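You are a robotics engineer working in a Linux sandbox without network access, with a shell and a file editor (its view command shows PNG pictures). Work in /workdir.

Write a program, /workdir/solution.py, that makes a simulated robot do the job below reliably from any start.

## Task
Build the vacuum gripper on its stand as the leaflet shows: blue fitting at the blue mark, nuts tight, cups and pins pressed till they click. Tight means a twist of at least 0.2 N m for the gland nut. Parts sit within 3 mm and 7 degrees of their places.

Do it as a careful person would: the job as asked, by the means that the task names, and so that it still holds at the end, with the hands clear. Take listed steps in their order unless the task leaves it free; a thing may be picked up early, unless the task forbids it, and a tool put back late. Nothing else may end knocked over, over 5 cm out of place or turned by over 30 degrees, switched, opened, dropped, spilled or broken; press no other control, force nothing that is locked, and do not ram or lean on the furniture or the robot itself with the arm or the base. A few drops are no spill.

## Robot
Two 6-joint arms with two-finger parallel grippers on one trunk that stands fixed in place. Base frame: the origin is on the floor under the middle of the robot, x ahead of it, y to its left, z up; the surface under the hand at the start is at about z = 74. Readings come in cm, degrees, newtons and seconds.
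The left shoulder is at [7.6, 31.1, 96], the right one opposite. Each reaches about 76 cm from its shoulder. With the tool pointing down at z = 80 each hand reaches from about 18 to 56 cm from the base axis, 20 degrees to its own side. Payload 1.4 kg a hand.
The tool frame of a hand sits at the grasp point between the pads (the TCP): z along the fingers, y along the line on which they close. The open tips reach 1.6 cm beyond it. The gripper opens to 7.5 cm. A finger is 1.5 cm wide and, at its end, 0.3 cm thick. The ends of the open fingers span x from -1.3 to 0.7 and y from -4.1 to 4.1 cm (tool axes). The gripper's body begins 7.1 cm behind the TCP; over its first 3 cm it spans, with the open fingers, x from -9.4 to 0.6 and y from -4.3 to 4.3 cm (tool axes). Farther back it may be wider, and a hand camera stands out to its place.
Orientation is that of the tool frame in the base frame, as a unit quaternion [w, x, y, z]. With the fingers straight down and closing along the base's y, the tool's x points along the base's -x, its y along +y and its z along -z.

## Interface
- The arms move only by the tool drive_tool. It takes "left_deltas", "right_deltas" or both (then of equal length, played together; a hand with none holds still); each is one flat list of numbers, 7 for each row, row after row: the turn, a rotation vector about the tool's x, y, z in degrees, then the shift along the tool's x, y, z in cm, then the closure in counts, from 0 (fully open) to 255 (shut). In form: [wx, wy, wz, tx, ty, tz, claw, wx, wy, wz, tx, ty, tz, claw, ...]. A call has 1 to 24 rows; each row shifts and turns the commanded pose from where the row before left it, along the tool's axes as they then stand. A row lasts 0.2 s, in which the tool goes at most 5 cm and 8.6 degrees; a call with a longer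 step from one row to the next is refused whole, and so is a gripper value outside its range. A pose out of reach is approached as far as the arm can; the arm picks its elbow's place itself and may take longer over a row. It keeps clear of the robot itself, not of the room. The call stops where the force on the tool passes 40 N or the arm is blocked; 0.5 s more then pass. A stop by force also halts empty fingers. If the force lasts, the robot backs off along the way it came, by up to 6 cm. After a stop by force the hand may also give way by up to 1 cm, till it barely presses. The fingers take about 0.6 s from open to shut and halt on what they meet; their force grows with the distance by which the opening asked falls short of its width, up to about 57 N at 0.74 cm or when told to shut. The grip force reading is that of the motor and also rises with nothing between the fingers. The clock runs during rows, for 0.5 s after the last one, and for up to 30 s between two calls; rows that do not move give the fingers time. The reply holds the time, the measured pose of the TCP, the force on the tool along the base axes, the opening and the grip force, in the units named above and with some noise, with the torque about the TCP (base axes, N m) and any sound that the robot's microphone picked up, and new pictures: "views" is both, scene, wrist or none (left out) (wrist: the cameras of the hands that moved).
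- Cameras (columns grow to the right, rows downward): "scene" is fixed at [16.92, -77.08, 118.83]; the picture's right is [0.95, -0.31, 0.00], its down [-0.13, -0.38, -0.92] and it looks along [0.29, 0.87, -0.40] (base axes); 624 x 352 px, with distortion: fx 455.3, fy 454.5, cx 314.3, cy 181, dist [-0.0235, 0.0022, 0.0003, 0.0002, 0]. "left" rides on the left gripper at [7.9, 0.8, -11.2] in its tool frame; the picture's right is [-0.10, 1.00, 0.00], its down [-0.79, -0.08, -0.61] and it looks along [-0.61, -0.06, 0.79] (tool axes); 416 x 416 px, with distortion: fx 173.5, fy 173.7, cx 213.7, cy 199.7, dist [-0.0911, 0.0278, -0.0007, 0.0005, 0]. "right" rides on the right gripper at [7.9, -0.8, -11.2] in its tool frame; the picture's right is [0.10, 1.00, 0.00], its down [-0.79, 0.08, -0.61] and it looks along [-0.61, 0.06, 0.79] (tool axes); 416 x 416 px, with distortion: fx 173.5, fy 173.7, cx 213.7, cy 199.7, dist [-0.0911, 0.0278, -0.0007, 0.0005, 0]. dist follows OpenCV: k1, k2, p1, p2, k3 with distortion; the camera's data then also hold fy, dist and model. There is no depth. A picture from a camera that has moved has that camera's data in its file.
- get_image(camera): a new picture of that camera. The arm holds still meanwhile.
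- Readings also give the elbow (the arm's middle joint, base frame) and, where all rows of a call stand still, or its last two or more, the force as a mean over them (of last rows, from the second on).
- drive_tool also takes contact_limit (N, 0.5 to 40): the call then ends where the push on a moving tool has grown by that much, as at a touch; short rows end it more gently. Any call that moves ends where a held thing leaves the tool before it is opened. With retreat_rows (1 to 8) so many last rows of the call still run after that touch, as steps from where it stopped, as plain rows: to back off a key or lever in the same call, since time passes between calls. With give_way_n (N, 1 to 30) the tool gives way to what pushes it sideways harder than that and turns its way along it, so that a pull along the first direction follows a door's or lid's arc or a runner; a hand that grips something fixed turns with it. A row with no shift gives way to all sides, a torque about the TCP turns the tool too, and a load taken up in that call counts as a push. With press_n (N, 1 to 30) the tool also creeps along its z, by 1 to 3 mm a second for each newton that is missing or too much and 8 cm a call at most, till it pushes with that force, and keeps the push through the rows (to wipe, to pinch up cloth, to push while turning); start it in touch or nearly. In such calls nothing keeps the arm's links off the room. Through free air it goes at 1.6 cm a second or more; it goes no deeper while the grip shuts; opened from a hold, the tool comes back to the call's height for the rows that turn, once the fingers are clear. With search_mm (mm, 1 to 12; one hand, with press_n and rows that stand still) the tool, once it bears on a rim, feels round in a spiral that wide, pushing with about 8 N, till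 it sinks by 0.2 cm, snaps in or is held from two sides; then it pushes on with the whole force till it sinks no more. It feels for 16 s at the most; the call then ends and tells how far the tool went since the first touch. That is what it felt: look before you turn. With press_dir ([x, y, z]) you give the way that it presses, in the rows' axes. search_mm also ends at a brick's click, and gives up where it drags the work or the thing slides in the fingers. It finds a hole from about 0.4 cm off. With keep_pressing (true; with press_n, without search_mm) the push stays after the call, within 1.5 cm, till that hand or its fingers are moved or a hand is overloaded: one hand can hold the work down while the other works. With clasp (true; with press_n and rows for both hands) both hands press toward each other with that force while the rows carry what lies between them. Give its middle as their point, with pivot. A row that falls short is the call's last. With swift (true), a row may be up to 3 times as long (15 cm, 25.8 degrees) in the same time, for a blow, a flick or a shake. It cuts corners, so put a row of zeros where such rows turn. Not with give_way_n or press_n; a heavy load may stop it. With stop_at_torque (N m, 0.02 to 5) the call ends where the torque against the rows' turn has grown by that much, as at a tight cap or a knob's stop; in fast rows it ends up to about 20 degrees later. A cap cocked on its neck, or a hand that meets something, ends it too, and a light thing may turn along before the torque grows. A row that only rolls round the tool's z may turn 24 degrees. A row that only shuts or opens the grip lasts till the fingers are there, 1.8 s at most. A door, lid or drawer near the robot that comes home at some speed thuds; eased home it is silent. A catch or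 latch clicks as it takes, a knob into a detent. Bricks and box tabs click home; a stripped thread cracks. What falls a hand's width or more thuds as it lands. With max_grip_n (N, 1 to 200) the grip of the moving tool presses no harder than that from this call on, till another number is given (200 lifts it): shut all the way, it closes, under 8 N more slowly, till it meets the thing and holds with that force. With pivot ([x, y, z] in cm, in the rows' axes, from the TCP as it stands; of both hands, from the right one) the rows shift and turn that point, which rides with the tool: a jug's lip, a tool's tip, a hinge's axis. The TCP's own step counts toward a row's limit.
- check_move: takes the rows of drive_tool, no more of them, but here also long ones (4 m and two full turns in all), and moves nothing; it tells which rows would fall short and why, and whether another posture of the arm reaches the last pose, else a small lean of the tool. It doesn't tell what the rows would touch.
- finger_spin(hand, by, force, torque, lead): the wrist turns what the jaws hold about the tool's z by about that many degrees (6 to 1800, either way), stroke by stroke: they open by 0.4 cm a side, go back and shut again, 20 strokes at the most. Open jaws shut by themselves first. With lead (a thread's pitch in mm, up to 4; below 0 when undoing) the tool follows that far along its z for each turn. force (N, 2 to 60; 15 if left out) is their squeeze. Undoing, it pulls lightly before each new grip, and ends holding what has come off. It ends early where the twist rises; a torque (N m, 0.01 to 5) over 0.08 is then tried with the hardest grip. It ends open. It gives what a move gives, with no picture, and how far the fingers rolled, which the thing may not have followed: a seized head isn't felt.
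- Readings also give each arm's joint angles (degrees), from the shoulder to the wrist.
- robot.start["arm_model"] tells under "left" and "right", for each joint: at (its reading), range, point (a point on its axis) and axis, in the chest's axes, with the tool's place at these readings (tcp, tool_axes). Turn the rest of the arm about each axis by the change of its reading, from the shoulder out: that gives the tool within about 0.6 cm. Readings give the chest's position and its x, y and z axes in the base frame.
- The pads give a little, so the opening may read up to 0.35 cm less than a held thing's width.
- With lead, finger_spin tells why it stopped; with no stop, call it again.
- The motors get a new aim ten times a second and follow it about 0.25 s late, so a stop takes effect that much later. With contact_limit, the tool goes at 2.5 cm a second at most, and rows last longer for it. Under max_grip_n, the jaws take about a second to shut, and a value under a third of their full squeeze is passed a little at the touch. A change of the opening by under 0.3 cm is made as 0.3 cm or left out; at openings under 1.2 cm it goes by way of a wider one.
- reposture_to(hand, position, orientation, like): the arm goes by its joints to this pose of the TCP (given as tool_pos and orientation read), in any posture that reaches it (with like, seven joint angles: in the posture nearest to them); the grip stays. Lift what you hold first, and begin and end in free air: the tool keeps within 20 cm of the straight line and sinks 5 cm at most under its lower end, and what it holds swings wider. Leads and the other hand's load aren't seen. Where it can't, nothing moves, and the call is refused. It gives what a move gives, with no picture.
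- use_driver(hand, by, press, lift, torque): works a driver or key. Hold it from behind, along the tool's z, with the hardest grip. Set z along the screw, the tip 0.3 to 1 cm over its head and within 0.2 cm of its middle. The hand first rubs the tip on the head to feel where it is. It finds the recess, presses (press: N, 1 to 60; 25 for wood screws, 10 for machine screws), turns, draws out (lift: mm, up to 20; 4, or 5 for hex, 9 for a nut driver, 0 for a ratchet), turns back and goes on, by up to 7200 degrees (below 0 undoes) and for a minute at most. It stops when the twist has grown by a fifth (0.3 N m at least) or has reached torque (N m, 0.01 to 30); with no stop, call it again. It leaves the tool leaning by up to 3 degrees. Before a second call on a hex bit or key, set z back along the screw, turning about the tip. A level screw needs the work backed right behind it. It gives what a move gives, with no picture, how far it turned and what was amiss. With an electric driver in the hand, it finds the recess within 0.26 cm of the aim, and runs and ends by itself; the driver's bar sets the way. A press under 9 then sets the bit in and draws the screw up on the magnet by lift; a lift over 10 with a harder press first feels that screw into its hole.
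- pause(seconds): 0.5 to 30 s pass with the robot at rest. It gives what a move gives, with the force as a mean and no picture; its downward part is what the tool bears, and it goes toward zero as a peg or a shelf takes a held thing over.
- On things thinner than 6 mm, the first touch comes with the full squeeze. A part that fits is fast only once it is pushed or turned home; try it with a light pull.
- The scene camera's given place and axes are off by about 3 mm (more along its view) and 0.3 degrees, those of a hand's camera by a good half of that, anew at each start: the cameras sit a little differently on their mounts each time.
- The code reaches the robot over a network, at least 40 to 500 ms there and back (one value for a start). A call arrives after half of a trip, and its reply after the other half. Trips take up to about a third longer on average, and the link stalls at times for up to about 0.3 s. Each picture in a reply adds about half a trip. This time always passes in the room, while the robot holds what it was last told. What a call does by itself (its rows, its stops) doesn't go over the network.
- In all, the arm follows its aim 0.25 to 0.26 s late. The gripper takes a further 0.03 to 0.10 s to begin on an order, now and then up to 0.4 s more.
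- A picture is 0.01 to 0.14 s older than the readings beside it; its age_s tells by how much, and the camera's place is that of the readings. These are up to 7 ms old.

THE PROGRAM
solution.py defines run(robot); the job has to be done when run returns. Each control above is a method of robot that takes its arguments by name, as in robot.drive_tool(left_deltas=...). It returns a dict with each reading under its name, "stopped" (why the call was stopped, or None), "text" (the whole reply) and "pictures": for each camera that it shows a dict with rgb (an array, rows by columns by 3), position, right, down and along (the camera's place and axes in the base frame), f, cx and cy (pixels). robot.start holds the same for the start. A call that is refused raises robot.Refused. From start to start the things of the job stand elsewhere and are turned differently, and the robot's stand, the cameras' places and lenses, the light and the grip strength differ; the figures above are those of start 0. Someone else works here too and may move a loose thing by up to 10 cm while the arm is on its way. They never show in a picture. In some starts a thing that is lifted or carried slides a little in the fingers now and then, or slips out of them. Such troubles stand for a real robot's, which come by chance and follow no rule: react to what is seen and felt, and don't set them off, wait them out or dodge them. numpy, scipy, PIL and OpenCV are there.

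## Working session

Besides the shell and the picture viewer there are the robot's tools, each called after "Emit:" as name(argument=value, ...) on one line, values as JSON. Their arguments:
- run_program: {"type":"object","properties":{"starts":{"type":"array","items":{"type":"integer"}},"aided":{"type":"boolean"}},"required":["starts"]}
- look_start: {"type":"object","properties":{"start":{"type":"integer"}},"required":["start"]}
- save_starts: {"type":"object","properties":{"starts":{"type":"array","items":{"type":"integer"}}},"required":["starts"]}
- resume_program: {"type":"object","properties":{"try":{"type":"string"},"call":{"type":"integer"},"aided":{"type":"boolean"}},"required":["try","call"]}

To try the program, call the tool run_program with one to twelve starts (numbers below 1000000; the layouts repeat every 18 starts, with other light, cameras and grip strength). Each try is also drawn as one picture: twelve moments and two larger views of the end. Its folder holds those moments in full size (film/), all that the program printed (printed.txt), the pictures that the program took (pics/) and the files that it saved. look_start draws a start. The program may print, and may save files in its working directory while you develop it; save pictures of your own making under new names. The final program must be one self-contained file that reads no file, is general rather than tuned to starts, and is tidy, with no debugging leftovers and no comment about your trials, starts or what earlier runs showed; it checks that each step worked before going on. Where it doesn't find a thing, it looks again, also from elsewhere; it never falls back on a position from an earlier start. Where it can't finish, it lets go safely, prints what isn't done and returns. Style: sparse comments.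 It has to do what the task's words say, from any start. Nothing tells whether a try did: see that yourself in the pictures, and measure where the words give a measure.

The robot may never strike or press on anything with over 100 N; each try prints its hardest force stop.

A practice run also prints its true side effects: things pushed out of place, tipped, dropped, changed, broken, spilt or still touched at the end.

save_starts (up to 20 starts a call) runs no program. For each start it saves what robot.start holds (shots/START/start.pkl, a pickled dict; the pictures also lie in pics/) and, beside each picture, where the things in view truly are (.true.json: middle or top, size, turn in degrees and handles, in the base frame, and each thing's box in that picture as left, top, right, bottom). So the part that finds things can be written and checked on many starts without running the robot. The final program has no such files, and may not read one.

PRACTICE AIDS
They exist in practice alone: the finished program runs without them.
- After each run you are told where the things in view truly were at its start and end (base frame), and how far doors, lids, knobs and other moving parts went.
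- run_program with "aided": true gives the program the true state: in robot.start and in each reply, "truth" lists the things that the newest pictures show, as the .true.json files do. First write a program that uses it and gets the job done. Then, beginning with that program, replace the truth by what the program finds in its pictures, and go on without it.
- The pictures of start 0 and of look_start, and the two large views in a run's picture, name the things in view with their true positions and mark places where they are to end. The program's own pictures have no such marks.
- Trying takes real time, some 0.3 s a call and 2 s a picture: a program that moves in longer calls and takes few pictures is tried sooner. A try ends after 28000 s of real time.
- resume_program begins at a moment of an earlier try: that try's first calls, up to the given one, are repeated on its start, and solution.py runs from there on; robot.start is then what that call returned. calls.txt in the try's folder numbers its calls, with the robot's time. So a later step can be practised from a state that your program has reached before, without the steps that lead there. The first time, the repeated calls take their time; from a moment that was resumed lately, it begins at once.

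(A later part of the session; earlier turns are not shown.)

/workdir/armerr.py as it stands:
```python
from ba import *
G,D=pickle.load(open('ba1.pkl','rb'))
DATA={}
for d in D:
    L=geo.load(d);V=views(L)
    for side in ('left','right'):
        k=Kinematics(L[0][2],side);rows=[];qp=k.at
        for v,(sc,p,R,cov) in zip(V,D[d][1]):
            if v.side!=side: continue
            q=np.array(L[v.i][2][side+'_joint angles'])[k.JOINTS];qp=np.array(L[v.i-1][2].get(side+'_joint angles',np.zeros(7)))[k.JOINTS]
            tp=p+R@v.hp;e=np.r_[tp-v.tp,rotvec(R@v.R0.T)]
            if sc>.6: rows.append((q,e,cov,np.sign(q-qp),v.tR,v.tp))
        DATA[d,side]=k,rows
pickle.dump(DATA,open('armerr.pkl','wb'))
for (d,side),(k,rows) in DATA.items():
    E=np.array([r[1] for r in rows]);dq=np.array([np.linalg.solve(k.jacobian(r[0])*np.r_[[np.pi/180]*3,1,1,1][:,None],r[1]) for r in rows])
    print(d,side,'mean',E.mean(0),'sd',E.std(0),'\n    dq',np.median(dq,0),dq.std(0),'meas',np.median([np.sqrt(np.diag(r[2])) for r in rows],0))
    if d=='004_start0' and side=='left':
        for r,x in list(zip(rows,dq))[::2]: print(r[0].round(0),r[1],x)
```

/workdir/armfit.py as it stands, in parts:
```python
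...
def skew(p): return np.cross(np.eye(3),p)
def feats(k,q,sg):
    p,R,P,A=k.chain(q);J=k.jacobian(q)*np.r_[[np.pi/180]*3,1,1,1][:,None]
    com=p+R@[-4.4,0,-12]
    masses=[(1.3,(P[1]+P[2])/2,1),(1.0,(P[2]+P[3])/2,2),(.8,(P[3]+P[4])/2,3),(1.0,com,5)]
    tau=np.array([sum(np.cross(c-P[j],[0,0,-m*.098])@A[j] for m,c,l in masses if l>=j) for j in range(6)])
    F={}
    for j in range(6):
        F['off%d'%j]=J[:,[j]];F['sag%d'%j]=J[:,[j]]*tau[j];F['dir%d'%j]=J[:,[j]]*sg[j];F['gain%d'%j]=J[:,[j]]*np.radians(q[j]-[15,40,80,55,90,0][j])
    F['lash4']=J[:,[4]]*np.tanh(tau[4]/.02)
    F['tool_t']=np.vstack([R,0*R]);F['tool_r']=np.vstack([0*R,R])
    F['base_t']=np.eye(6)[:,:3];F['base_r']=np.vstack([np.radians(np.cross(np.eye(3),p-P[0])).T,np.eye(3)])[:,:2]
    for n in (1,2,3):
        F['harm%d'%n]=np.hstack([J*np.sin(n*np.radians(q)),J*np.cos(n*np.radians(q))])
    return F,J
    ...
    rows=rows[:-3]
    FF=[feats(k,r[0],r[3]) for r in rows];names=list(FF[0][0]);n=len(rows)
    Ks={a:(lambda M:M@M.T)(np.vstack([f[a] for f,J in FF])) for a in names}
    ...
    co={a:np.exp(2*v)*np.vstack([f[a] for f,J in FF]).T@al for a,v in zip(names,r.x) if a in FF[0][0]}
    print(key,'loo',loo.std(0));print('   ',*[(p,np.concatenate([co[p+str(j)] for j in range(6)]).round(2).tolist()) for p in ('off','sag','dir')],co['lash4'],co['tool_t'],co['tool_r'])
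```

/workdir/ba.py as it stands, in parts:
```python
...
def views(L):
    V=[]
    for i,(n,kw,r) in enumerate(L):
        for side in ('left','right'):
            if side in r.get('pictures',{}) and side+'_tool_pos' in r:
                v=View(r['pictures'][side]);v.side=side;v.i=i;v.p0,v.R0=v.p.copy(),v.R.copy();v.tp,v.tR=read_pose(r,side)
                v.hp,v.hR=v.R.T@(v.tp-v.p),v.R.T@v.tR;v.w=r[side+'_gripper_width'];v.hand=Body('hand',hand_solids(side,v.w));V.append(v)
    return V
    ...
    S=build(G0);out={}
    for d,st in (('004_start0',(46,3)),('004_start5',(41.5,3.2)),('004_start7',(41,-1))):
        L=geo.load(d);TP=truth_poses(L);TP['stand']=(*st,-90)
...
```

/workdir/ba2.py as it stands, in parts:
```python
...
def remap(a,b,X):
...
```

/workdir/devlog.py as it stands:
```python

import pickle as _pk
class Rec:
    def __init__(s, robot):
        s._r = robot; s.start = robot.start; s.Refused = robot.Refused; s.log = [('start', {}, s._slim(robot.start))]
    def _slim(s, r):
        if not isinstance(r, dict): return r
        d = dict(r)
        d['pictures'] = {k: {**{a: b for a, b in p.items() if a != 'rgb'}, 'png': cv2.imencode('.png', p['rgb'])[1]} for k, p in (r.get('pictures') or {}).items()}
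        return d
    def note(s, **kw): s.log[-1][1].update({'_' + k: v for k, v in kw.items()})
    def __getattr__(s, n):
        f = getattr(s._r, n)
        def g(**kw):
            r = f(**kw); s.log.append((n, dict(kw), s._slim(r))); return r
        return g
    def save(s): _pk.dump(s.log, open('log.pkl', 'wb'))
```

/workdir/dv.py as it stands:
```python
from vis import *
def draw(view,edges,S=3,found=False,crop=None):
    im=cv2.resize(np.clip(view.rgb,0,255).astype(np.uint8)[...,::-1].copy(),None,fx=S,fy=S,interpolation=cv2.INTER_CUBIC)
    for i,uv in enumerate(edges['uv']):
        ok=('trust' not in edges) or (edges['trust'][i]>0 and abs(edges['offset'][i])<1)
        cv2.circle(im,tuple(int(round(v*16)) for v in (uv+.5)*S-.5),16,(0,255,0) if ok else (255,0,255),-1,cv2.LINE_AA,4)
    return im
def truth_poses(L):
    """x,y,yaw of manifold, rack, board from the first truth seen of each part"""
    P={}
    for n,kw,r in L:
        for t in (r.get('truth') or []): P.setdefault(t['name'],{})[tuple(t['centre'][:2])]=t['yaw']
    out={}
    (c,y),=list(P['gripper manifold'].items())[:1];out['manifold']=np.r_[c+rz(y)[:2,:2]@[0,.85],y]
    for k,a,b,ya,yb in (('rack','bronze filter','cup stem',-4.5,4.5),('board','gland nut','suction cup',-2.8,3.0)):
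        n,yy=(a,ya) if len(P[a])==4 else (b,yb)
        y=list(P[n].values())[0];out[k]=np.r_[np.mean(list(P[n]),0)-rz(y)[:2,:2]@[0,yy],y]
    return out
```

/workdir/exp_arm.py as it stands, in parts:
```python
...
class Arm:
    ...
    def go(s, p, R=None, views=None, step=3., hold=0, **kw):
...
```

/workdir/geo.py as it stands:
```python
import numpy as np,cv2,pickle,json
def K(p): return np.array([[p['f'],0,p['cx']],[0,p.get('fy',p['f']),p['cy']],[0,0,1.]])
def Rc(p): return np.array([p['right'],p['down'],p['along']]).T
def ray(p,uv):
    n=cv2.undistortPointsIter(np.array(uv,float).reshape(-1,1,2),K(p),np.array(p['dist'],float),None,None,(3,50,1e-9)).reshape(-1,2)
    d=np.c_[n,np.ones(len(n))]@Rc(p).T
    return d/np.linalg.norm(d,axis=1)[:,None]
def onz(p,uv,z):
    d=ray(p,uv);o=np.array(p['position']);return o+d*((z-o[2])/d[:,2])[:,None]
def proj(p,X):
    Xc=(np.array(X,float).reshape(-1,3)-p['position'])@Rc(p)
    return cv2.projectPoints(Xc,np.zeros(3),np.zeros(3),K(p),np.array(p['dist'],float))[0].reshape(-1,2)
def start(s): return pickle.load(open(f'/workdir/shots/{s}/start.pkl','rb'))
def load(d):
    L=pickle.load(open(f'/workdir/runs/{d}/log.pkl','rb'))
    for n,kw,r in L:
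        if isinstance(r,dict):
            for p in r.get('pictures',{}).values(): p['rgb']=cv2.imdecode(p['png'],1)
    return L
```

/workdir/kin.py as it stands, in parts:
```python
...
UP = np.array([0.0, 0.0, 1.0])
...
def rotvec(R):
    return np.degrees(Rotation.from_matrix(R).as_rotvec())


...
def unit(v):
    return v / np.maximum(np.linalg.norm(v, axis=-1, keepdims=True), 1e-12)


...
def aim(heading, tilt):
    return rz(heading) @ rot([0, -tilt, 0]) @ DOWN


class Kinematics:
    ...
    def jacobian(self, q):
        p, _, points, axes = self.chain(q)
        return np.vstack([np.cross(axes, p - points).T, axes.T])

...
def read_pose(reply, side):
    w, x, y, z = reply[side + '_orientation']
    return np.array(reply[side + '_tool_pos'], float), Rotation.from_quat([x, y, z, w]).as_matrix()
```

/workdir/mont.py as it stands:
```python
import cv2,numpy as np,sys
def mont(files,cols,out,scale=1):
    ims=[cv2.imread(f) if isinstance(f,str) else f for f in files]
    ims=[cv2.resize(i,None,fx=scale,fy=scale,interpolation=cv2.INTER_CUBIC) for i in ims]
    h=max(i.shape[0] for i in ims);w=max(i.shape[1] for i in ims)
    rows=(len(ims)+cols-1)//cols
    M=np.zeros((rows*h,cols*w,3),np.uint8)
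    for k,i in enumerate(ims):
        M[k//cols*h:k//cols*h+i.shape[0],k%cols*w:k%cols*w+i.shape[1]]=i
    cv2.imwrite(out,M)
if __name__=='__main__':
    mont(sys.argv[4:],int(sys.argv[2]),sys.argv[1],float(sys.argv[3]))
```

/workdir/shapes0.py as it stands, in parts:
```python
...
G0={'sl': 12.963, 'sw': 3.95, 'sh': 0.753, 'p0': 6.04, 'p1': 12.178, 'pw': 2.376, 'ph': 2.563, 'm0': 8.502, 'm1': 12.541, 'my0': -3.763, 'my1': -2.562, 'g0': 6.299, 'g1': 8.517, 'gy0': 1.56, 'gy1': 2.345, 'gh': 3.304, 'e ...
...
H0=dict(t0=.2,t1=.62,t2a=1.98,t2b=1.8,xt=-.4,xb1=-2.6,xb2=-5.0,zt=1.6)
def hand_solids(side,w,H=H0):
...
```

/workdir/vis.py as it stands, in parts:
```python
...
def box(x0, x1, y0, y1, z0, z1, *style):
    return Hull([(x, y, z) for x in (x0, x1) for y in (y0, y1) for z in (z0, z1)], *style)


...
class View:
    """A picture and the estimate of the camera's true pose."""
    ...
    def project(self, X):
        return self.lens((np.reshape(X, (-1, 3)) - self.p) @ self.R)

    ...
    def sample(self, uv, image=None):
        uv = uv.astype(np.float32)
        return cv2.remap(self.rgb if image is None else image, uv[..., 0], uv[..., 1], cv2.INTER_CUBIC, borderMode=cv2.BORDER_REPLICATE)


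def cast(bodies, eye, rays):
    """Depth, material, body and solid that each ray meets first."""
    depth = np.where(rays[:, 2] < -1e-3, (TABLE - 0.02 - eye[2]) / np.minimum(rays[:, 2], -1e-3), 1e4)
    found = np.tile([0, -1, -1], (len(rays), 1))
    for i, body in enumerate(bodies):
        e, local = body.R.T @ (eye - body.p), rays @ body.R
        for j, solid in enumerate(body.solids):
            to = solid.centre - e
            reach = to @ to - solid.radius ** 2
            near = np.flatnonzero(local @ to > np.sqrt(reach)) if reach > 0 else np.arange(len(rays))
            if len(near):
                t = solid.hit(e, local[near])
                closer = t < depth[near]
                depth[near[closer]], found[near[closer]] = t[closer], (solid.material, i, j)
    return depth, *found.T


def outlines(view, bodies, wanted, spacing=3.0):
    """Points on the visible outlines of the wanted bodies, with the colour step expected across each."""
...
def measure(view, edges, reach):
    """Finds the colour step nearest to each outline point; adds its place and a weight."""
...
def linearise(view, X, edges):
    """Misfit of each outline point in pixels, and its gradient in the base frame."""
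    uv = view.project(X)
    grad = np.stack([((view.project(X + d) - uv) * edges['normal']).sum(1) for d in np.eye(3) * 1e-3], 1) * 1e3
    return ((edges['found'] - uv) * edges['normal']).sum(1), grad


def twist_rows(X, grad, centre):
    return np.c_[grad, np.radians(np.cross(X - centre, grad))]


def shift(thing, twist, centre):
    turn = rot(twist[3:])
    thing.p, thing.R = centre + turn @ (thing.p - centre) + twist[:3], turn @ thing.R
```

```bash
cd /workdir
cat kin.py devlog.py exp_arm.py > solution.py; cat >> solution.py <<'E'
def run(robot):
    robot = Rec(robot)
    a = Arm(robot, 'left'); b = Arm(robot, 'right')
    b.go([28, -38, 97], aim(0, 5))
    out = open('o.txt', 'w')
    def show(tag):
        pm, Rm = read_pose(a.r, 'left')
        print(tag, 'cmd', a.p, 'err', pm - a.p, rotvec(Rm @ a.R.T).round(1), a.r.get('left_mean force', a.r['left_ft_force']), a.r['left_wrist_torque'], a.r['clock'], a.r['stopped'] or '', [(k, v) for k, v in a.r.items() if not k.startswith(('left', 'right', 'chest', 'clock', 'text', 'stopped', 'pict'))] or '', file=out)
    a.claw = 235
    a.go([36, 28, 85], aim(0, 15)); a.go([36, 28, 78], hold=2); show('arrive')
    for i in range(2): a.go(a.p, hold=4); show('hold')
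    for ax in range(3):
        for d in (.05, .05, .1, -.05, -.05, -.1, -.1, .1):
            a.go(a.p + np.eye(3)[ax] * d, hold=2); show('xyz'[ax] + str(d))
    a.go([36, 28, 76.6], hold=2)
    for i in range(12):
        a.go(a.p - [0, 0, .25], hold=2); show('down')
        if a.r['left_mean force'][2] > 24: break
    a.go(a.p, hold=10); show('hold')
    a.go([36, 28, 78], hold=2); show('up')
    a.go([36, 28, 73], step=.25, contact_limit=5); show('contact')
    a.go(a.p, hold=2); show('hold')
    a.go(a.p + [0, 0, 3], hold=2); show('up3')
    a.p, _ = read_pose(a.r, 'left')
    a.go([36, 28, 76], hold=2); show('near')
    a.go(a.p, hold=15, press_n=20, press_dir=[float(x) for x in a.R.T @ -UP]); show('press')
    a.go(a.p, hold=2); show('hold')
    a.go(a.p + [0, 0, 3], hold=2); show('up3')
    a.p, _ = read_pose(a.r, 'left')
    a.go([36, 28, 76], hold=2); show('near')
    a.go(a.p, hold=5, press_n=15, search_mm=2, press_dir=[float(x) for x in a.R.T @ -UP]); show('search')
    a.go(a.p, hold=2); show('hold')
    a.go(a.p + [0, 0, 3], hold=2); show('up3')
    a.p, _ = read_pose(a.r, 'left')
    for z, t in ((77, 0), (77, 20), (83, 0), (90, 0)):
        a.go([36, 22, z], aim(0, t))
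        print(z, t, robot.check_move(left_deltas=[0, 0, 0] + [float(x) for x in a.R.T @ [-22, 0, 0]] + [235])['text'], file=out)
    a.go([36, 28, 90])
    out.close(); robot.save()
E
```

```text
(no output)
```

Emit:
run_program(starts=[0])

```text
start 0: the program ran to its end; ended at 101 s after 59 calls; force stops 0; side effects: none; picture: runs/005_start0/film.png
truly, at the start (base frame, cm): gripper manifold middle [31.5, 8.1, 75.5], turned 91.0 degrees; bronze filter middle [46.4, 35.9, 76.4], turned -102.0 degrees; cup stem middle [55.2, 34.0, 77.3], turned -102.0 degrees; bronze filter middle [45.5, 32.0, 76.4], turned -102.0 degrees; cup stem middle [54.3, 30.1, 77.3], turned -102.0 degrees; bronze filter middle [44.7, 28.1, 76.4], turned -102.0 degrees; cup stem middle [53.5, 26.2, 77.3], turned -102.0 degrees; bronze filter middle [43.8, 24.2, 76.4], turned -102.0 degrees; cup stem middle [52.6, 22.3, 77.3], turned -102.0 degrees; gland nut middle [44.3, -16.4, 75.5], turned -104.0 degrees; suction cup middle [49.9, -17.8, 75.8], turned -104.0 degrees; gland nut middle [43.1, -21.0, 75.5], turned -104.0 degrees; suction cup middle [48.7, -22.5, 75.8], turned -104.0 degrees; gland nut middle [41.9, -25.7, 75.5], turned -104.0 degrees; suction cup middle [47.6, -27.1, 75.8], turned -104.0 degrees; gland nut middle [40.8, -30.3, 75.5], turned -104.0 degrees
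truly, at the end (base frame, cm): gripper manifold middle [31.5, 8.1, 75.5], turned 91.0 degrees; cup stem middle [55.2, 34.0, 77.3], turned -102.0 degrees; cup stem middle [54.3, 30.1, 77.3], turned -102.0 degrees; cup stem middle [53.5, 26.2, 77.3], turned -102.0 degrees; cup stem middle [52.6, 22.3, 77.3], turned -102.0 degrees; gland nut middle [44.3, -16.4, 75.5], turned -104.0 degrees; suction cup middle [49.9, -17.8, 75.8], turned -104.0 degrees; gland nut middle [43.1, -21.0, 75.5], turned -104.0 degrees; suction cup middle [48.7, -22.5, 75.8], turned -104.0 degrees; gland nut middle [41.9, -25.7, 75.5], turned -104.0 degrees; suction cup middle [47.6, -27.1, 75.8], turned -104.0 degrees; gland nut middle [40.8, -30.3, 75.5], turned -104.0 degrees; suction cup middle [46.4, -31.8, 75.8], turned -104.0 degrees; centring pin middle [49.1, 27.1, 77.1], turned -102.0 degrees; stem rack middle [49.5, 29.1, 74.9], turned -102.0 degrees; red plug middle [29.0, 54.2, 74.6], turned 177.0 degrees
left go [36. 28. 73.] err [ 0.06 -0.04  2.63] [-0.05  0.41 -0.47] stopped in row 13 (left hand): the force on the tool changed by as much as was asked; the commanded pose now lies on the row's line, as far along as the tool got
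left go [36. 28. 73.] err [0.08 0.06 2.66] [-0.08  0.3  -0.24] None
left go [36. 28. 76.] err [0.2  0.09 2.52] [-0.21 -0.06 -0.14] None
```

```bash
cd /workdir; cat runs/005_start0/o.txt | sed 's/  */ /g'
```

```text
arrive cmd [36. 28. 78.] err [-0.05 -0.01 0.12] [-0.1 0.2 -0.5] [-0.32, 0.14, 2.02] [-0.04, 0.06, -0.06] 7.2 
hold cmd [36. 28. 78.] err [-0.09 0.03 0.09] [-0.1 0.2 -0.5] [0.28, 0.17, 2.27] [-0.05, 0.08, -0.07] 8.8 
hold cmd [36. 28. 78.] err [-0.1 0.03 0.09] [-0.1 0.2 -0.5] [0.34, 0.43, 2.09] [-0.04, 0.09, -0.05] 10.6 
x0.05 cmd [36.05 28. 78. ] err [-0.15 0. -0.01] [-0.1 0.3 -0.4] [-4.02, 0.49, 2.29] [-0.03, 0.1, -0.04] 11.9 
x0.05 cmd [36.1 28. 78. ] err [-0.19 0. 0. ] [-0.1 0.3 -0.4] [-4.37, 0.62, 2.19] [-0.02, 0.06, -0.08] 13.2 
x0.1 cmd [36.2 28. 78. ] err [-0.12 -0.03 0.03] [-0.1 0.2 -0.5] [-4.76, 0.73, 2.09] [-0.04, 0.02, -0.05] 14.5 
x-0.05 cmd [36.15 28. 78. ] err [-0.05 -0.03 0.04] [-0.1 0.2 -0.5] [-4.88, 0.72, 1.85] [-0.01, 0.03, -0.07] 15.8 
x-0.05 cmd [36.1 28. 78. ] err [-0.04 0. 0.02] [-0.1 0.2 -0.5] [0.05, 0.18, 2.31] [-0.03, 0.07, -0.1] 17.2 
x-0.1 cmd [36. 28. 78.] err [-0.18 0. -0.1 ] [-0.1 0.4 -0.5] [1.3, 0.51, 0.09] [-0.02, 0.04, -0.07] 18.5 
x-0.1 cmd [35.9 28. 78. ] err [-0.09 0.01 -0.08] [-0.1 0.4 -0.5] [4.04, -0.13, -1.64] [-0.04, 0.07, -0.07] 19.8 
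x0.1 cmd [36. 28. 78.] err [-0.19 0.01 -0.08] [-0.1 0.4 -0.5] [3.5, -0.25, -1.8] [-0.06, 0.03, -0.05] 21.1 
y0.05 cmd [36. 28.05 78. ] err [-0.2 -0.04 -0.08] [-0.1 0.4 -0.5] [3.73, 0.2, -1.8] [-0.02, 0.07, -0.11] 22.4 
y0.05 cmd [36. 28.1 78. ] err [-0.17 -0.04 -0.08] [-0.1 0.4 -0.4] [1.79, -0.14, -1.91] [-0.03, 0.01, -0.07] 23.7 
y0.1 cmd [36. 28.2 78. ] err [-0.18 -0.07 -0.06] [-0.1 0.4 -0.2] [1.61, -0.76, -1.97] [-0.03, 0.03, 0.0] 25.0 
y-0.05 cmd [36. 28.15 78. ] err [-0.17 -0.02 -0.06] [-0.1 0.4 -0.2] [2.03, -0.59, -1.88] [-0.03, 0.0, -0.02] 26.4 
y-0.05 cmd [36. 28.1 78. ] err [-0.15 0.01 -0.06] [-0.1 0.4 -0.2] [-1.98, 0.13, -1.59] [-0.02, 0.01, -0.01] 27.7 
y-0.1 cmd [36. 28. 78.] err [-0.13 0.01 -0.06] [-0.1 0.3 -0.5] [-1.58, 0.38, -1.54] [0.02, 0.05, -0.09] 29.0 
y-0.1 cmd [36. 27.9 78. ] err [-0.14 0.04 -0.07] [-0.1 0.4 -0.5] [-2.38, 1.27, 0.78] [-0.04, 0.08, -0.09] 30.3 
y0.1 cmd [36. 28. 78.] err [-0.13 -0.04 -0.05] [-0.1 0.3 -0.5] [0.08, 0.49, -0.64] [-0.07, 0.04, -0.03] 31.6 
z0.05 cmd [36. 28. 78.05] err [-0.13 -0.04 -0.1 ] [-0.1 0.3 -0.5] [1.85, 0.21, -0.88] [-0.03, 0.03, -0.08] 32.9 
z0.05 cmd [36. 28. 78.1] err [-0.12 -0.02 -0.14] [-0.1 0.3 -0.5] [1.52, 0.02, -2.2] [-0.03, 0.04, -0.05] 34.2 
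z0.1 cmd [36. 28. 78.2] err [-0.09 0. -0.18] [-0.1 0.2 -0.5] [1.45, -0.12, -3.87] [-0.05, -0.04, -0.05] 35.7 
z-0.05 cmd [36. 28. 78.15] err [-0.08 0. -0.12] [-0.1 0.2 -0.5] [1.26, 0.58, -3.65] [-0.03, -0.02, -0.04] 37.0 
z-0.05 cmd [36. 28. 78.1] err [-0.07 -0.03 -0.08] [-0.1 0.2 -0.5] [-0.93, 0.65, -2.01] [-0.02, 0.0, -0.09] 38.3 
z-0.1 cmd [36. 28. 78.] err [-0.07 -0.01 0. ] [-0.1 0.2 -0.5] [-2.49, 0.34, 0.58] [-0.04, 0.01, -0.04] 39.6 
z-0.1 cmd [36. 28. 77.9] err [-0.08 0.02 0.07] [-0.1 0.3 -0.4] [-2.54, 0.23, 2.38] [-0.05, 0.08, -0.02] 40.9 
z0.1 cmd [36. 28. 78.] err [-0.08 -0.04 -0.03] [-0.1 0.3 -0.5] [0.63, 0.84, 1.18] [-0.01, -0.01, -0.07] 42.2 
down cmd [36. 28. 76.35] err [-0.09 -0.01 0.05] [-0.1 0.2 -0.4] [-1.79, 0.24, 2.83] [-0.02, 0.08, -0.02] 44.9 
down cmd [36. 28. 76.1] err [-0.05 -0.09 0.12] [-0.1 0.2 -0.5] [-0.41, 1.04, 2.91] [-0.03, 0.06, -0.03] 46.2 
down cmd [36. 28. 75.85] err [-0.06 -0.01 0.07] [-0.1 0.2 -0.4] [0.17, 0.29, 3.16] [0.0, 0.05, -0.05] 47.5 
down cmd [36. 28. 75.6] err [-0.07 -0.02 0.06] [-0.1 0.3 -0.4] [-1.95, 0.49, 2.57] [-0.06, 0.08, -0.1] 48.9 
down cmd [36. 28. 75.35] err [-0.08 0.02 0.22] [-0.1 0.3 -0.4] [-3.95, 0.22, 9.95] [-0.01, -0.02, -0.03] 50.2 
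down cmd [36. 28. 75.1] err [-0.11 -0.01 0.42] [-0.1 0.4 -0.5] [-3.86, 0.58, 17.44] [0.04, 0.1, -0.04] 51.5 
down cmd [36. 28. 74.85] err [-0.11 -0.02 0.63] [ 0. 0.6 -0.3] [-5.71, 0.27, 26.23] [0.03, 0.04, -0.03] 52.8 
hold cmd [36. 28. 74.85] err [-0.11 -0.01 0.63] [ 0. 0.6 -0.3] [-5.06, 0.53, 26.01] [0.03, 0.06, -0.03] 55.8 
up cmd [36. 28. 78.] err [-0.01 -0.01 -0.12] [-0.1 0.1 -0.4] [-0.1, 0.23, -3.5] [0.0, -0.08, -0.06] 57.3 
contact cmd [36. 28. 73.] err [ 0.06 -0.04 2.63] [-0.1 0.4 -0.5] [-3.4, 0.5, 1.3] [0.05, -0.05, -0.01] 60.6 stopped in row 13 (left hand): the force on the tool changed by as much as was asked; the commanded pose now lies on the row's line, as far along as the tool got 
hold cmd [36. 28. 73.] err [0.08 0.06 2.66] [-0.1 0.3 -0.2] [1.17, -0.18, 1.76] [0.0, 0.13, -0.02] 61.9 
up3 cmd [36. 28. 76.] err [0.2 0.09 2.52] [-0.2 -0.1 -0.1] [0.22, -0.62, -3.54] [0.01, -0.08, -0.05] 63.5 
near cmd [36. 28. 76.] err [-0.06 -0.01 0.19] [-0.1 0.1 -0.4] [-0.19, 0.49, 2.71] [0.02, 0.05, -0.05] 64.8 
press cmd [36. 28. 76.] err [-0.26 -0.03 -0.5 ] [-0.1 0.7 -0.4] [-3.79, 0.66, 21.1] [0.03, 0.04, -0.07] 68.7 
hold cmd [36. 28. 76.] err [-0.26 -0.03 -0.5 ] [-0.1 0.7 -0.4] [-3.41, 0.65, 21.31] [0.08, 0.02, -0.04] 70.0 
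up3 cmd [36. 28. 79.] err [-0.07 0.05 -1.1 ] [-0.1 -0.1 -0.1] [0.04, -0.34, -3.61] [-0.02, -0.09, -0.01] 71.5 
near cmd [36. 28. 76.] err [-0.07 0.03 0.31] [-0.1 0.1 -0.2] [-0.17, 0.1, 2.43] [0.01, 0.07, -0.07] 72.9 
search cmd [36. 28. 76.] err [-0.19 -0.06 -0.41] [ 0.3 0.2 -0.2] [-1.82, 0.12, 11.01] [0.04, 0.07, 0.04] 90.8 [('the left tool went since the first touch', [0.0, -0.01, 0.0])]
hold cmd [36. 28. 76.] err [-0.19 -0.06 -0.41] [ 0.3 0.2 -0.2] [1.84, 0.52, 10.61] [0.01, 0.12, 0.06] 92.1 
up3 cmd [36. 28. 79.] err [-0.14 -0.14 -0.78] [ 0.3 0.1 -0.2] [0.23, 0.42, -2.89] [0.06, -0.06, -0.03] 93.6 
77 0 left hand would fall short: row 1 (row 1: the arm would meet the robot's body; short by 4.9 cm and 0.0 degrees; no clear posture reaches the last pose from here)
77 20 left hand would fall short: row 1 (row 1: the arm would meet the robot's body; short by 16.2 cm and 0.0 degrees; no clear posture reaches the last pose from here)
83 0 left hand would fall short: row 1 (row 1: the arm would meet the robot's body; short by 3.2 cm and 0.0 degrees; no clear posture reaches the last pose from here)
90 0 every row is in reach
```

```bash
cd /workdir; python3 - <<'E'
from geo import *
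np.set_printoptions(precision=2,suppress=True)
def tri(obs):
    A=np.zeros((3,3));b=np.zeros(3)
    for s,uv in obs:
        p=start(s)['pictures']['scene'];d=ray(p,[uv])[0];M=np.eye(3)-np.outer(d,d);A+=M;b+=M@p['position']
    X=np.linalg.solve(A,b);print(X,[proj(start(s)['pictures']['scene'],X)[0]-uv for s,uv in obs])
tri([(1,(402,252)),(9,(349,305))]);tri([(16,(326,291)),(17,(334,263))]);tri([(16,(324,328)),(17,(333,318))])
tri([(1,(402,252)),(0,(167,120)),(9,(349,305))])
E
cat > fing.py <<'E'
from ba2 import *
import shapes0
V=[]
for d in ('004_start0','004_start5','004_start7'):
    W=views(geo.load(d))
    for side in ('left','right'):
        w=[v for v in W if v.side==side];V.append(w[2:24:5]+w[-4:-1])
for s in range(18):
    if s not in (0,5,7):
        for v in views([(0,0,geo.start(s))]): V.append([v])
H=dict(H0);keys=list(H);nk=len(keys);M=np.zeros((len(V),6));P=np.diag(1/np.array([.17]*3+[.17]*3)**2)
for g in V:
    for v in g: v.hand.p=np.zeros(3);v.hand.R=np.eye(3)
for reach in (5,4,3,2,2,2):
    A0=np.eye(nk)*10;b0=np.zeros(nk);back=[];rs=[]
    for gi,grp in enumerate(V):
        Js,Cs,ws,rr=[],[],[],[]
        for v in grp:
            v.R=v.hR.T;v.p=-v.R@v.hp;shift(v,M[gi],v.p);v.hand.solids=S=hand_solids(v.side,v.w,H)
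            e=measure(v,outlines(v,[v.hand],[v.hand]),reach);X=e['local'];r,g=linearise(v,X,e)
            li=v.sample(e['found'][:,None]+np.array([-1.5,1.5])[:,None]*e['normal'][:,None]).mean(2);r=r-.65*(li[:,0]-li[:,1])/(li.sum(1)+1)
            J=np.zeros((len(r),nk))
            for i,k in enumerate(keys):
                S2=hand_solids(v.side,v.w,{**H,k:H[k]+.01})
                for j in np.unique(e['part']): m=e['part']==j;J[m,i]=((remap(S[j],S2[j],X[m])-X[m])*g[m]).sum(1)/.01
            Js.append(J);Cs.append(-twist_rows(X,g,v.p));rr.append(r);ws.append(e['trust']/(1+(r/max(.7,reach*.45))**2)**2*4)
        J,C,r,w=np.vstack(Js),np.vstack(Cs),np.concatenate(rr),np.concatenate(ws);rs.append(np.median(abs(r)))
        A=np.linalg.inv(C.T@(C*w[:,None])+P);CJ=C.T@(J*w[:,None]);cb=C.T@(w*r)-P@M[gi]
        A0+=J.T@(J*w[:,None])-CJ.T@A@CJ;b0+=J.T@(w*r)-CJ.T@A@cb;back.append((A,CJ,cb))
    A0[keys.index('zt'),keys.index('zt')]+=1e8
    x=np.linalg.solve(A0,b0)
    for k,d in zip(keys,x): H[k]=round(H[k]+d,3)
    for gi,(A,CJ,cb) in enumerate(back): M[gi]+=A@(cb-CJ@x)
print({k:float(v) for k,v in H.items()},np.array(rs));print(M[:6]);print(M[0::2].mean(0),M[1::2].mean(0),M.std(0),np.sqrt(np.diag(back[0][0])),np.sqrt(np.diag(back[-1][0])))
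for side in ('left','right'):
    W=[v for g in V for v in g if v.side==side];print(np.mean([-v.hR.T@v.hp for v in W],0).round(3).tolist(),np.mean([rotvec(v.hR.T) for v in W],0))
E
sed -i 's/depth = np.where(rays\[:, 2\] < -1e-3, (TABLE - 0.02 - eye\[2\])/depth = np.where((rays[:, 2] < -1e-3) \& (eye[2] > TABLE), (TABLE - 0.02 - eye[2])/' vis.py; OMP_NUM_THREADS=1 python3 fing.py
```

```text
[16.14 45.07 85.75] [array([ 5.49, 11.13]), array([ -3.29, -12.03])]
[ 17.58 -40.75  85.26] [array([ 0.64, -0.22]), array([-0.87,  0.24])]
[ 25.33 -25.64  68.31] [array([ 0.13, -0.11]), array([-0.19,  0.09])]
[16.23 44.86 85.63] [array([ 4.48, 11.31]), array([-0.44, -0.04]), array([ -3.3 , -12.16])]
{'t0': 0.279, 't1': 0.745, 't2a': 1.926, 't2b': 1.974, 'xt': -0.697, 'xb1': -2.679, 'xb2': -4.385, 'zt': 1.6} [0.22 0.19 0.19 0.19 0.23 0.34 0.13 0.12 0.12 0.13 0.1  0.06 0.09 0.1  0.14 0.12 0.11 0.11 0.09 0.14 0.08 0.09 0.11 0.11 0.1  0.09 0.11 0.12 0.12 0.13 0.12 0.12 0.09 0.12 0.14 0.09]
[[ 0.17 -0.03 -0.27 -0.14 -0.08  0.26]
 [-0.17 -0.11  0.37  0.02  0.08  0.16]
 [-0.17 -0.25  0.24 -0.05 -0.03 -0.36]
 [ 0.14 -0.06 -0.03  0.1   0.   -0.49]
 [-0.03 -0.32  0.24 -0.22  0.17 -0.18]
 [-0.18  0.1   0.21  0.25 -0.16  0.41]]
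[-0.01 -0.04  0.08 -0.07  0.    0.03] [ 0.01 -0.02  0.04  0.07  0.01 -0.04] [0.17 0.11 0.21 0.1  0.06 0.15] [0.02 0.02 0.02 0.06 0.11 0.08] [0.03 0.04 0.04 0.12 0.15 0.15]
[7.907, 0.787, -11.293] [-28.43 -31.39  91.74]
[7.899, -0.764, -11.281] [-30.55 -27.72  81.09]
```

```bash
cd /workdir
python3 - <<'E'
s=open('/workdir/armerr.py').read()
s=s.replace("v.tR,v.tp))","v.tR,v.tp,np.r_[L[v.i][2][side+'_mean force'],L[v.i][2][side+'_wrist_torque']]))").replace("if sc>.6:","if sc>.72:")
s=s[:s.index("for (d,side),(k,rows)")]
exec(s)
s=open('/workdir/armfit.py').read()
s=s.replace("def feats(k,q,sg)","def feats(k,q,sg,w)").replace("feats(k,r[0],r[3])","feats(k,r[0],r[3],r[6])")
s=s.replace("    F['lash4']","""    tm=k.jacobian(q).T@(w*[.01,.01,.01,1,1,1])
    for j in range(6): F['tm%d'%j]=J[:,[j]]*tm[j]
    for j in range(1,6):
        c=unit(np.cross(A[j-1],A[j])) if abs(A[j-1]@A[j])<.9 else unit(P[j]-P[j-1]);F['twist%d'%j]=np.r_[np.radians(np.cross(c,p-P[j])),c][:,None]
    F['lash4']""").replace("for n in (1,2,3)","for n in (1,)").replace("('off','sag','dir')],co['lash4'],co['tool_t'],co['tool_r']","('sag','dir','tm','gain')]")
open('/workdir/armfit2.py','w').write(s)
E
OMP_NUM_THREADS=1 python3 armfit2.py
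python3 - <<'E'
from dv import *
import geo
from mont import mont
ims=[]
for s in (1,3,7,9,16,17):
    v=View(geo.start(s)['pictures']['scene']);im=v.rgb.astype(np.uint8)[...,::-1].copy();b=box(-5,17,-41,41,80,85.3,'bar')
    for i,j,_,_ in b.edges:
        uv=v.project(np.linspace(b.points[i],b.points[j],30));cv2.polylines(im,[uv.astype(np.int32)],False,(0,255,0))
    ims.append(im)
mont(ims,3,'v/a.png',.8)
E
```

```text
Traceback (most recent call last):
  File "<stdin>", line 4, in <module>
  File "<string>", line 12, in <module>
KeyError: 'left_mean force'
python3.13: can't open file '/workdir/armfit2.py': [Errno 2] No such file or directory
```

View /workdir/v/a.png

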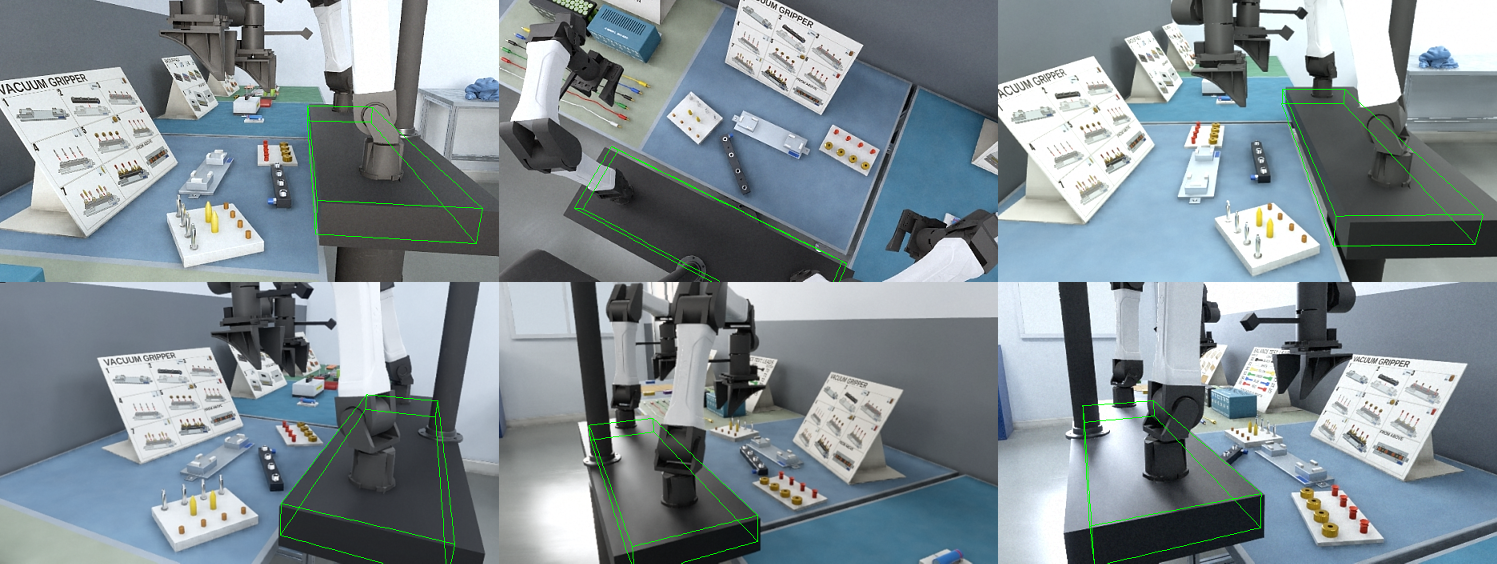

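```bash
cd /workdir && ls -la
```

```text
total 400
drwxr-xr-x  7 agent agent   4096 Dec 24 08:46 .
drwxr-xr-x 22 root  root    4096 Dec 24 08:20 ..
-rw-r--r--  1 agent agent 146332 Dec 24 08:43 armerr.pkl
-rw-r--r--  1 agent agent   1046 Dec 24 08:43 armerr.py
-rw-r--r--  1 agent agent   2565 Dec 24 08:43 armfit.py
-rw-r--r--  1 agent agent   2523 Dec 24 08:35 ba.py
-rw-r--r--  1 agent agent  36315 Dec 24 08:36 ba0.pkl
-rw-r--r--  1 agent agent 108985 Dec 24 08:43 ba1.pkl
-rw-r--r--  1 agent agent   4371 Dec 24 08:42 ba2.py
-rw-r--r--  1 agent agent    751 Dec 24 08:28 devlog.py
-rw-r--r--  1 agent agent   1066 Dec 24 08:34 dv.py
-rw-r--r--  1 agent agent   1346 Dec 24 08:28 exp_arm.py
-rw-r--r--  1 agent agent   2194 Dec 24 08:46 fing.py
-rw-r--r--  1 agent agent    997 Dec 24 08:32 geo.py
-rw-r--r--  1 agent agent   3526 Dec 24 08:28 kin.py
-rw-r--r--  1 agent agent   1711 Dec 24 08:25 lib0.py
-rw-r--r--  1 agent agent    583 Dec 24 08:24 mont.py
-rw-r--r--  1 agent agent    405 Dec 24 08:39 ov.py
drwxr-xr-x  2 agent agent   4096 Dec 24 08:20 pics
drwxr-xr-x  8 agent agent   4096 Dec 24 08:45 runs
-rw-r--r--  1 agent agent   3035 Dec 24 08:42 shapes0.py
drwxr-xr-x 20 agent agent   4096 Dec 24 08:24 shots
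-rw-r--r--  1 agent agent   7697 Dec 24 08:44 solution.py
drwxr-xr-x  3 agent agent   4096 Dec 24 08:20 start0
drwxr-xr-x  2 agent agent   4096 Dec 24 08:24 v
-rw-r--r--  1 agent agent  11510 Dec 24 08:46 vis.py
```

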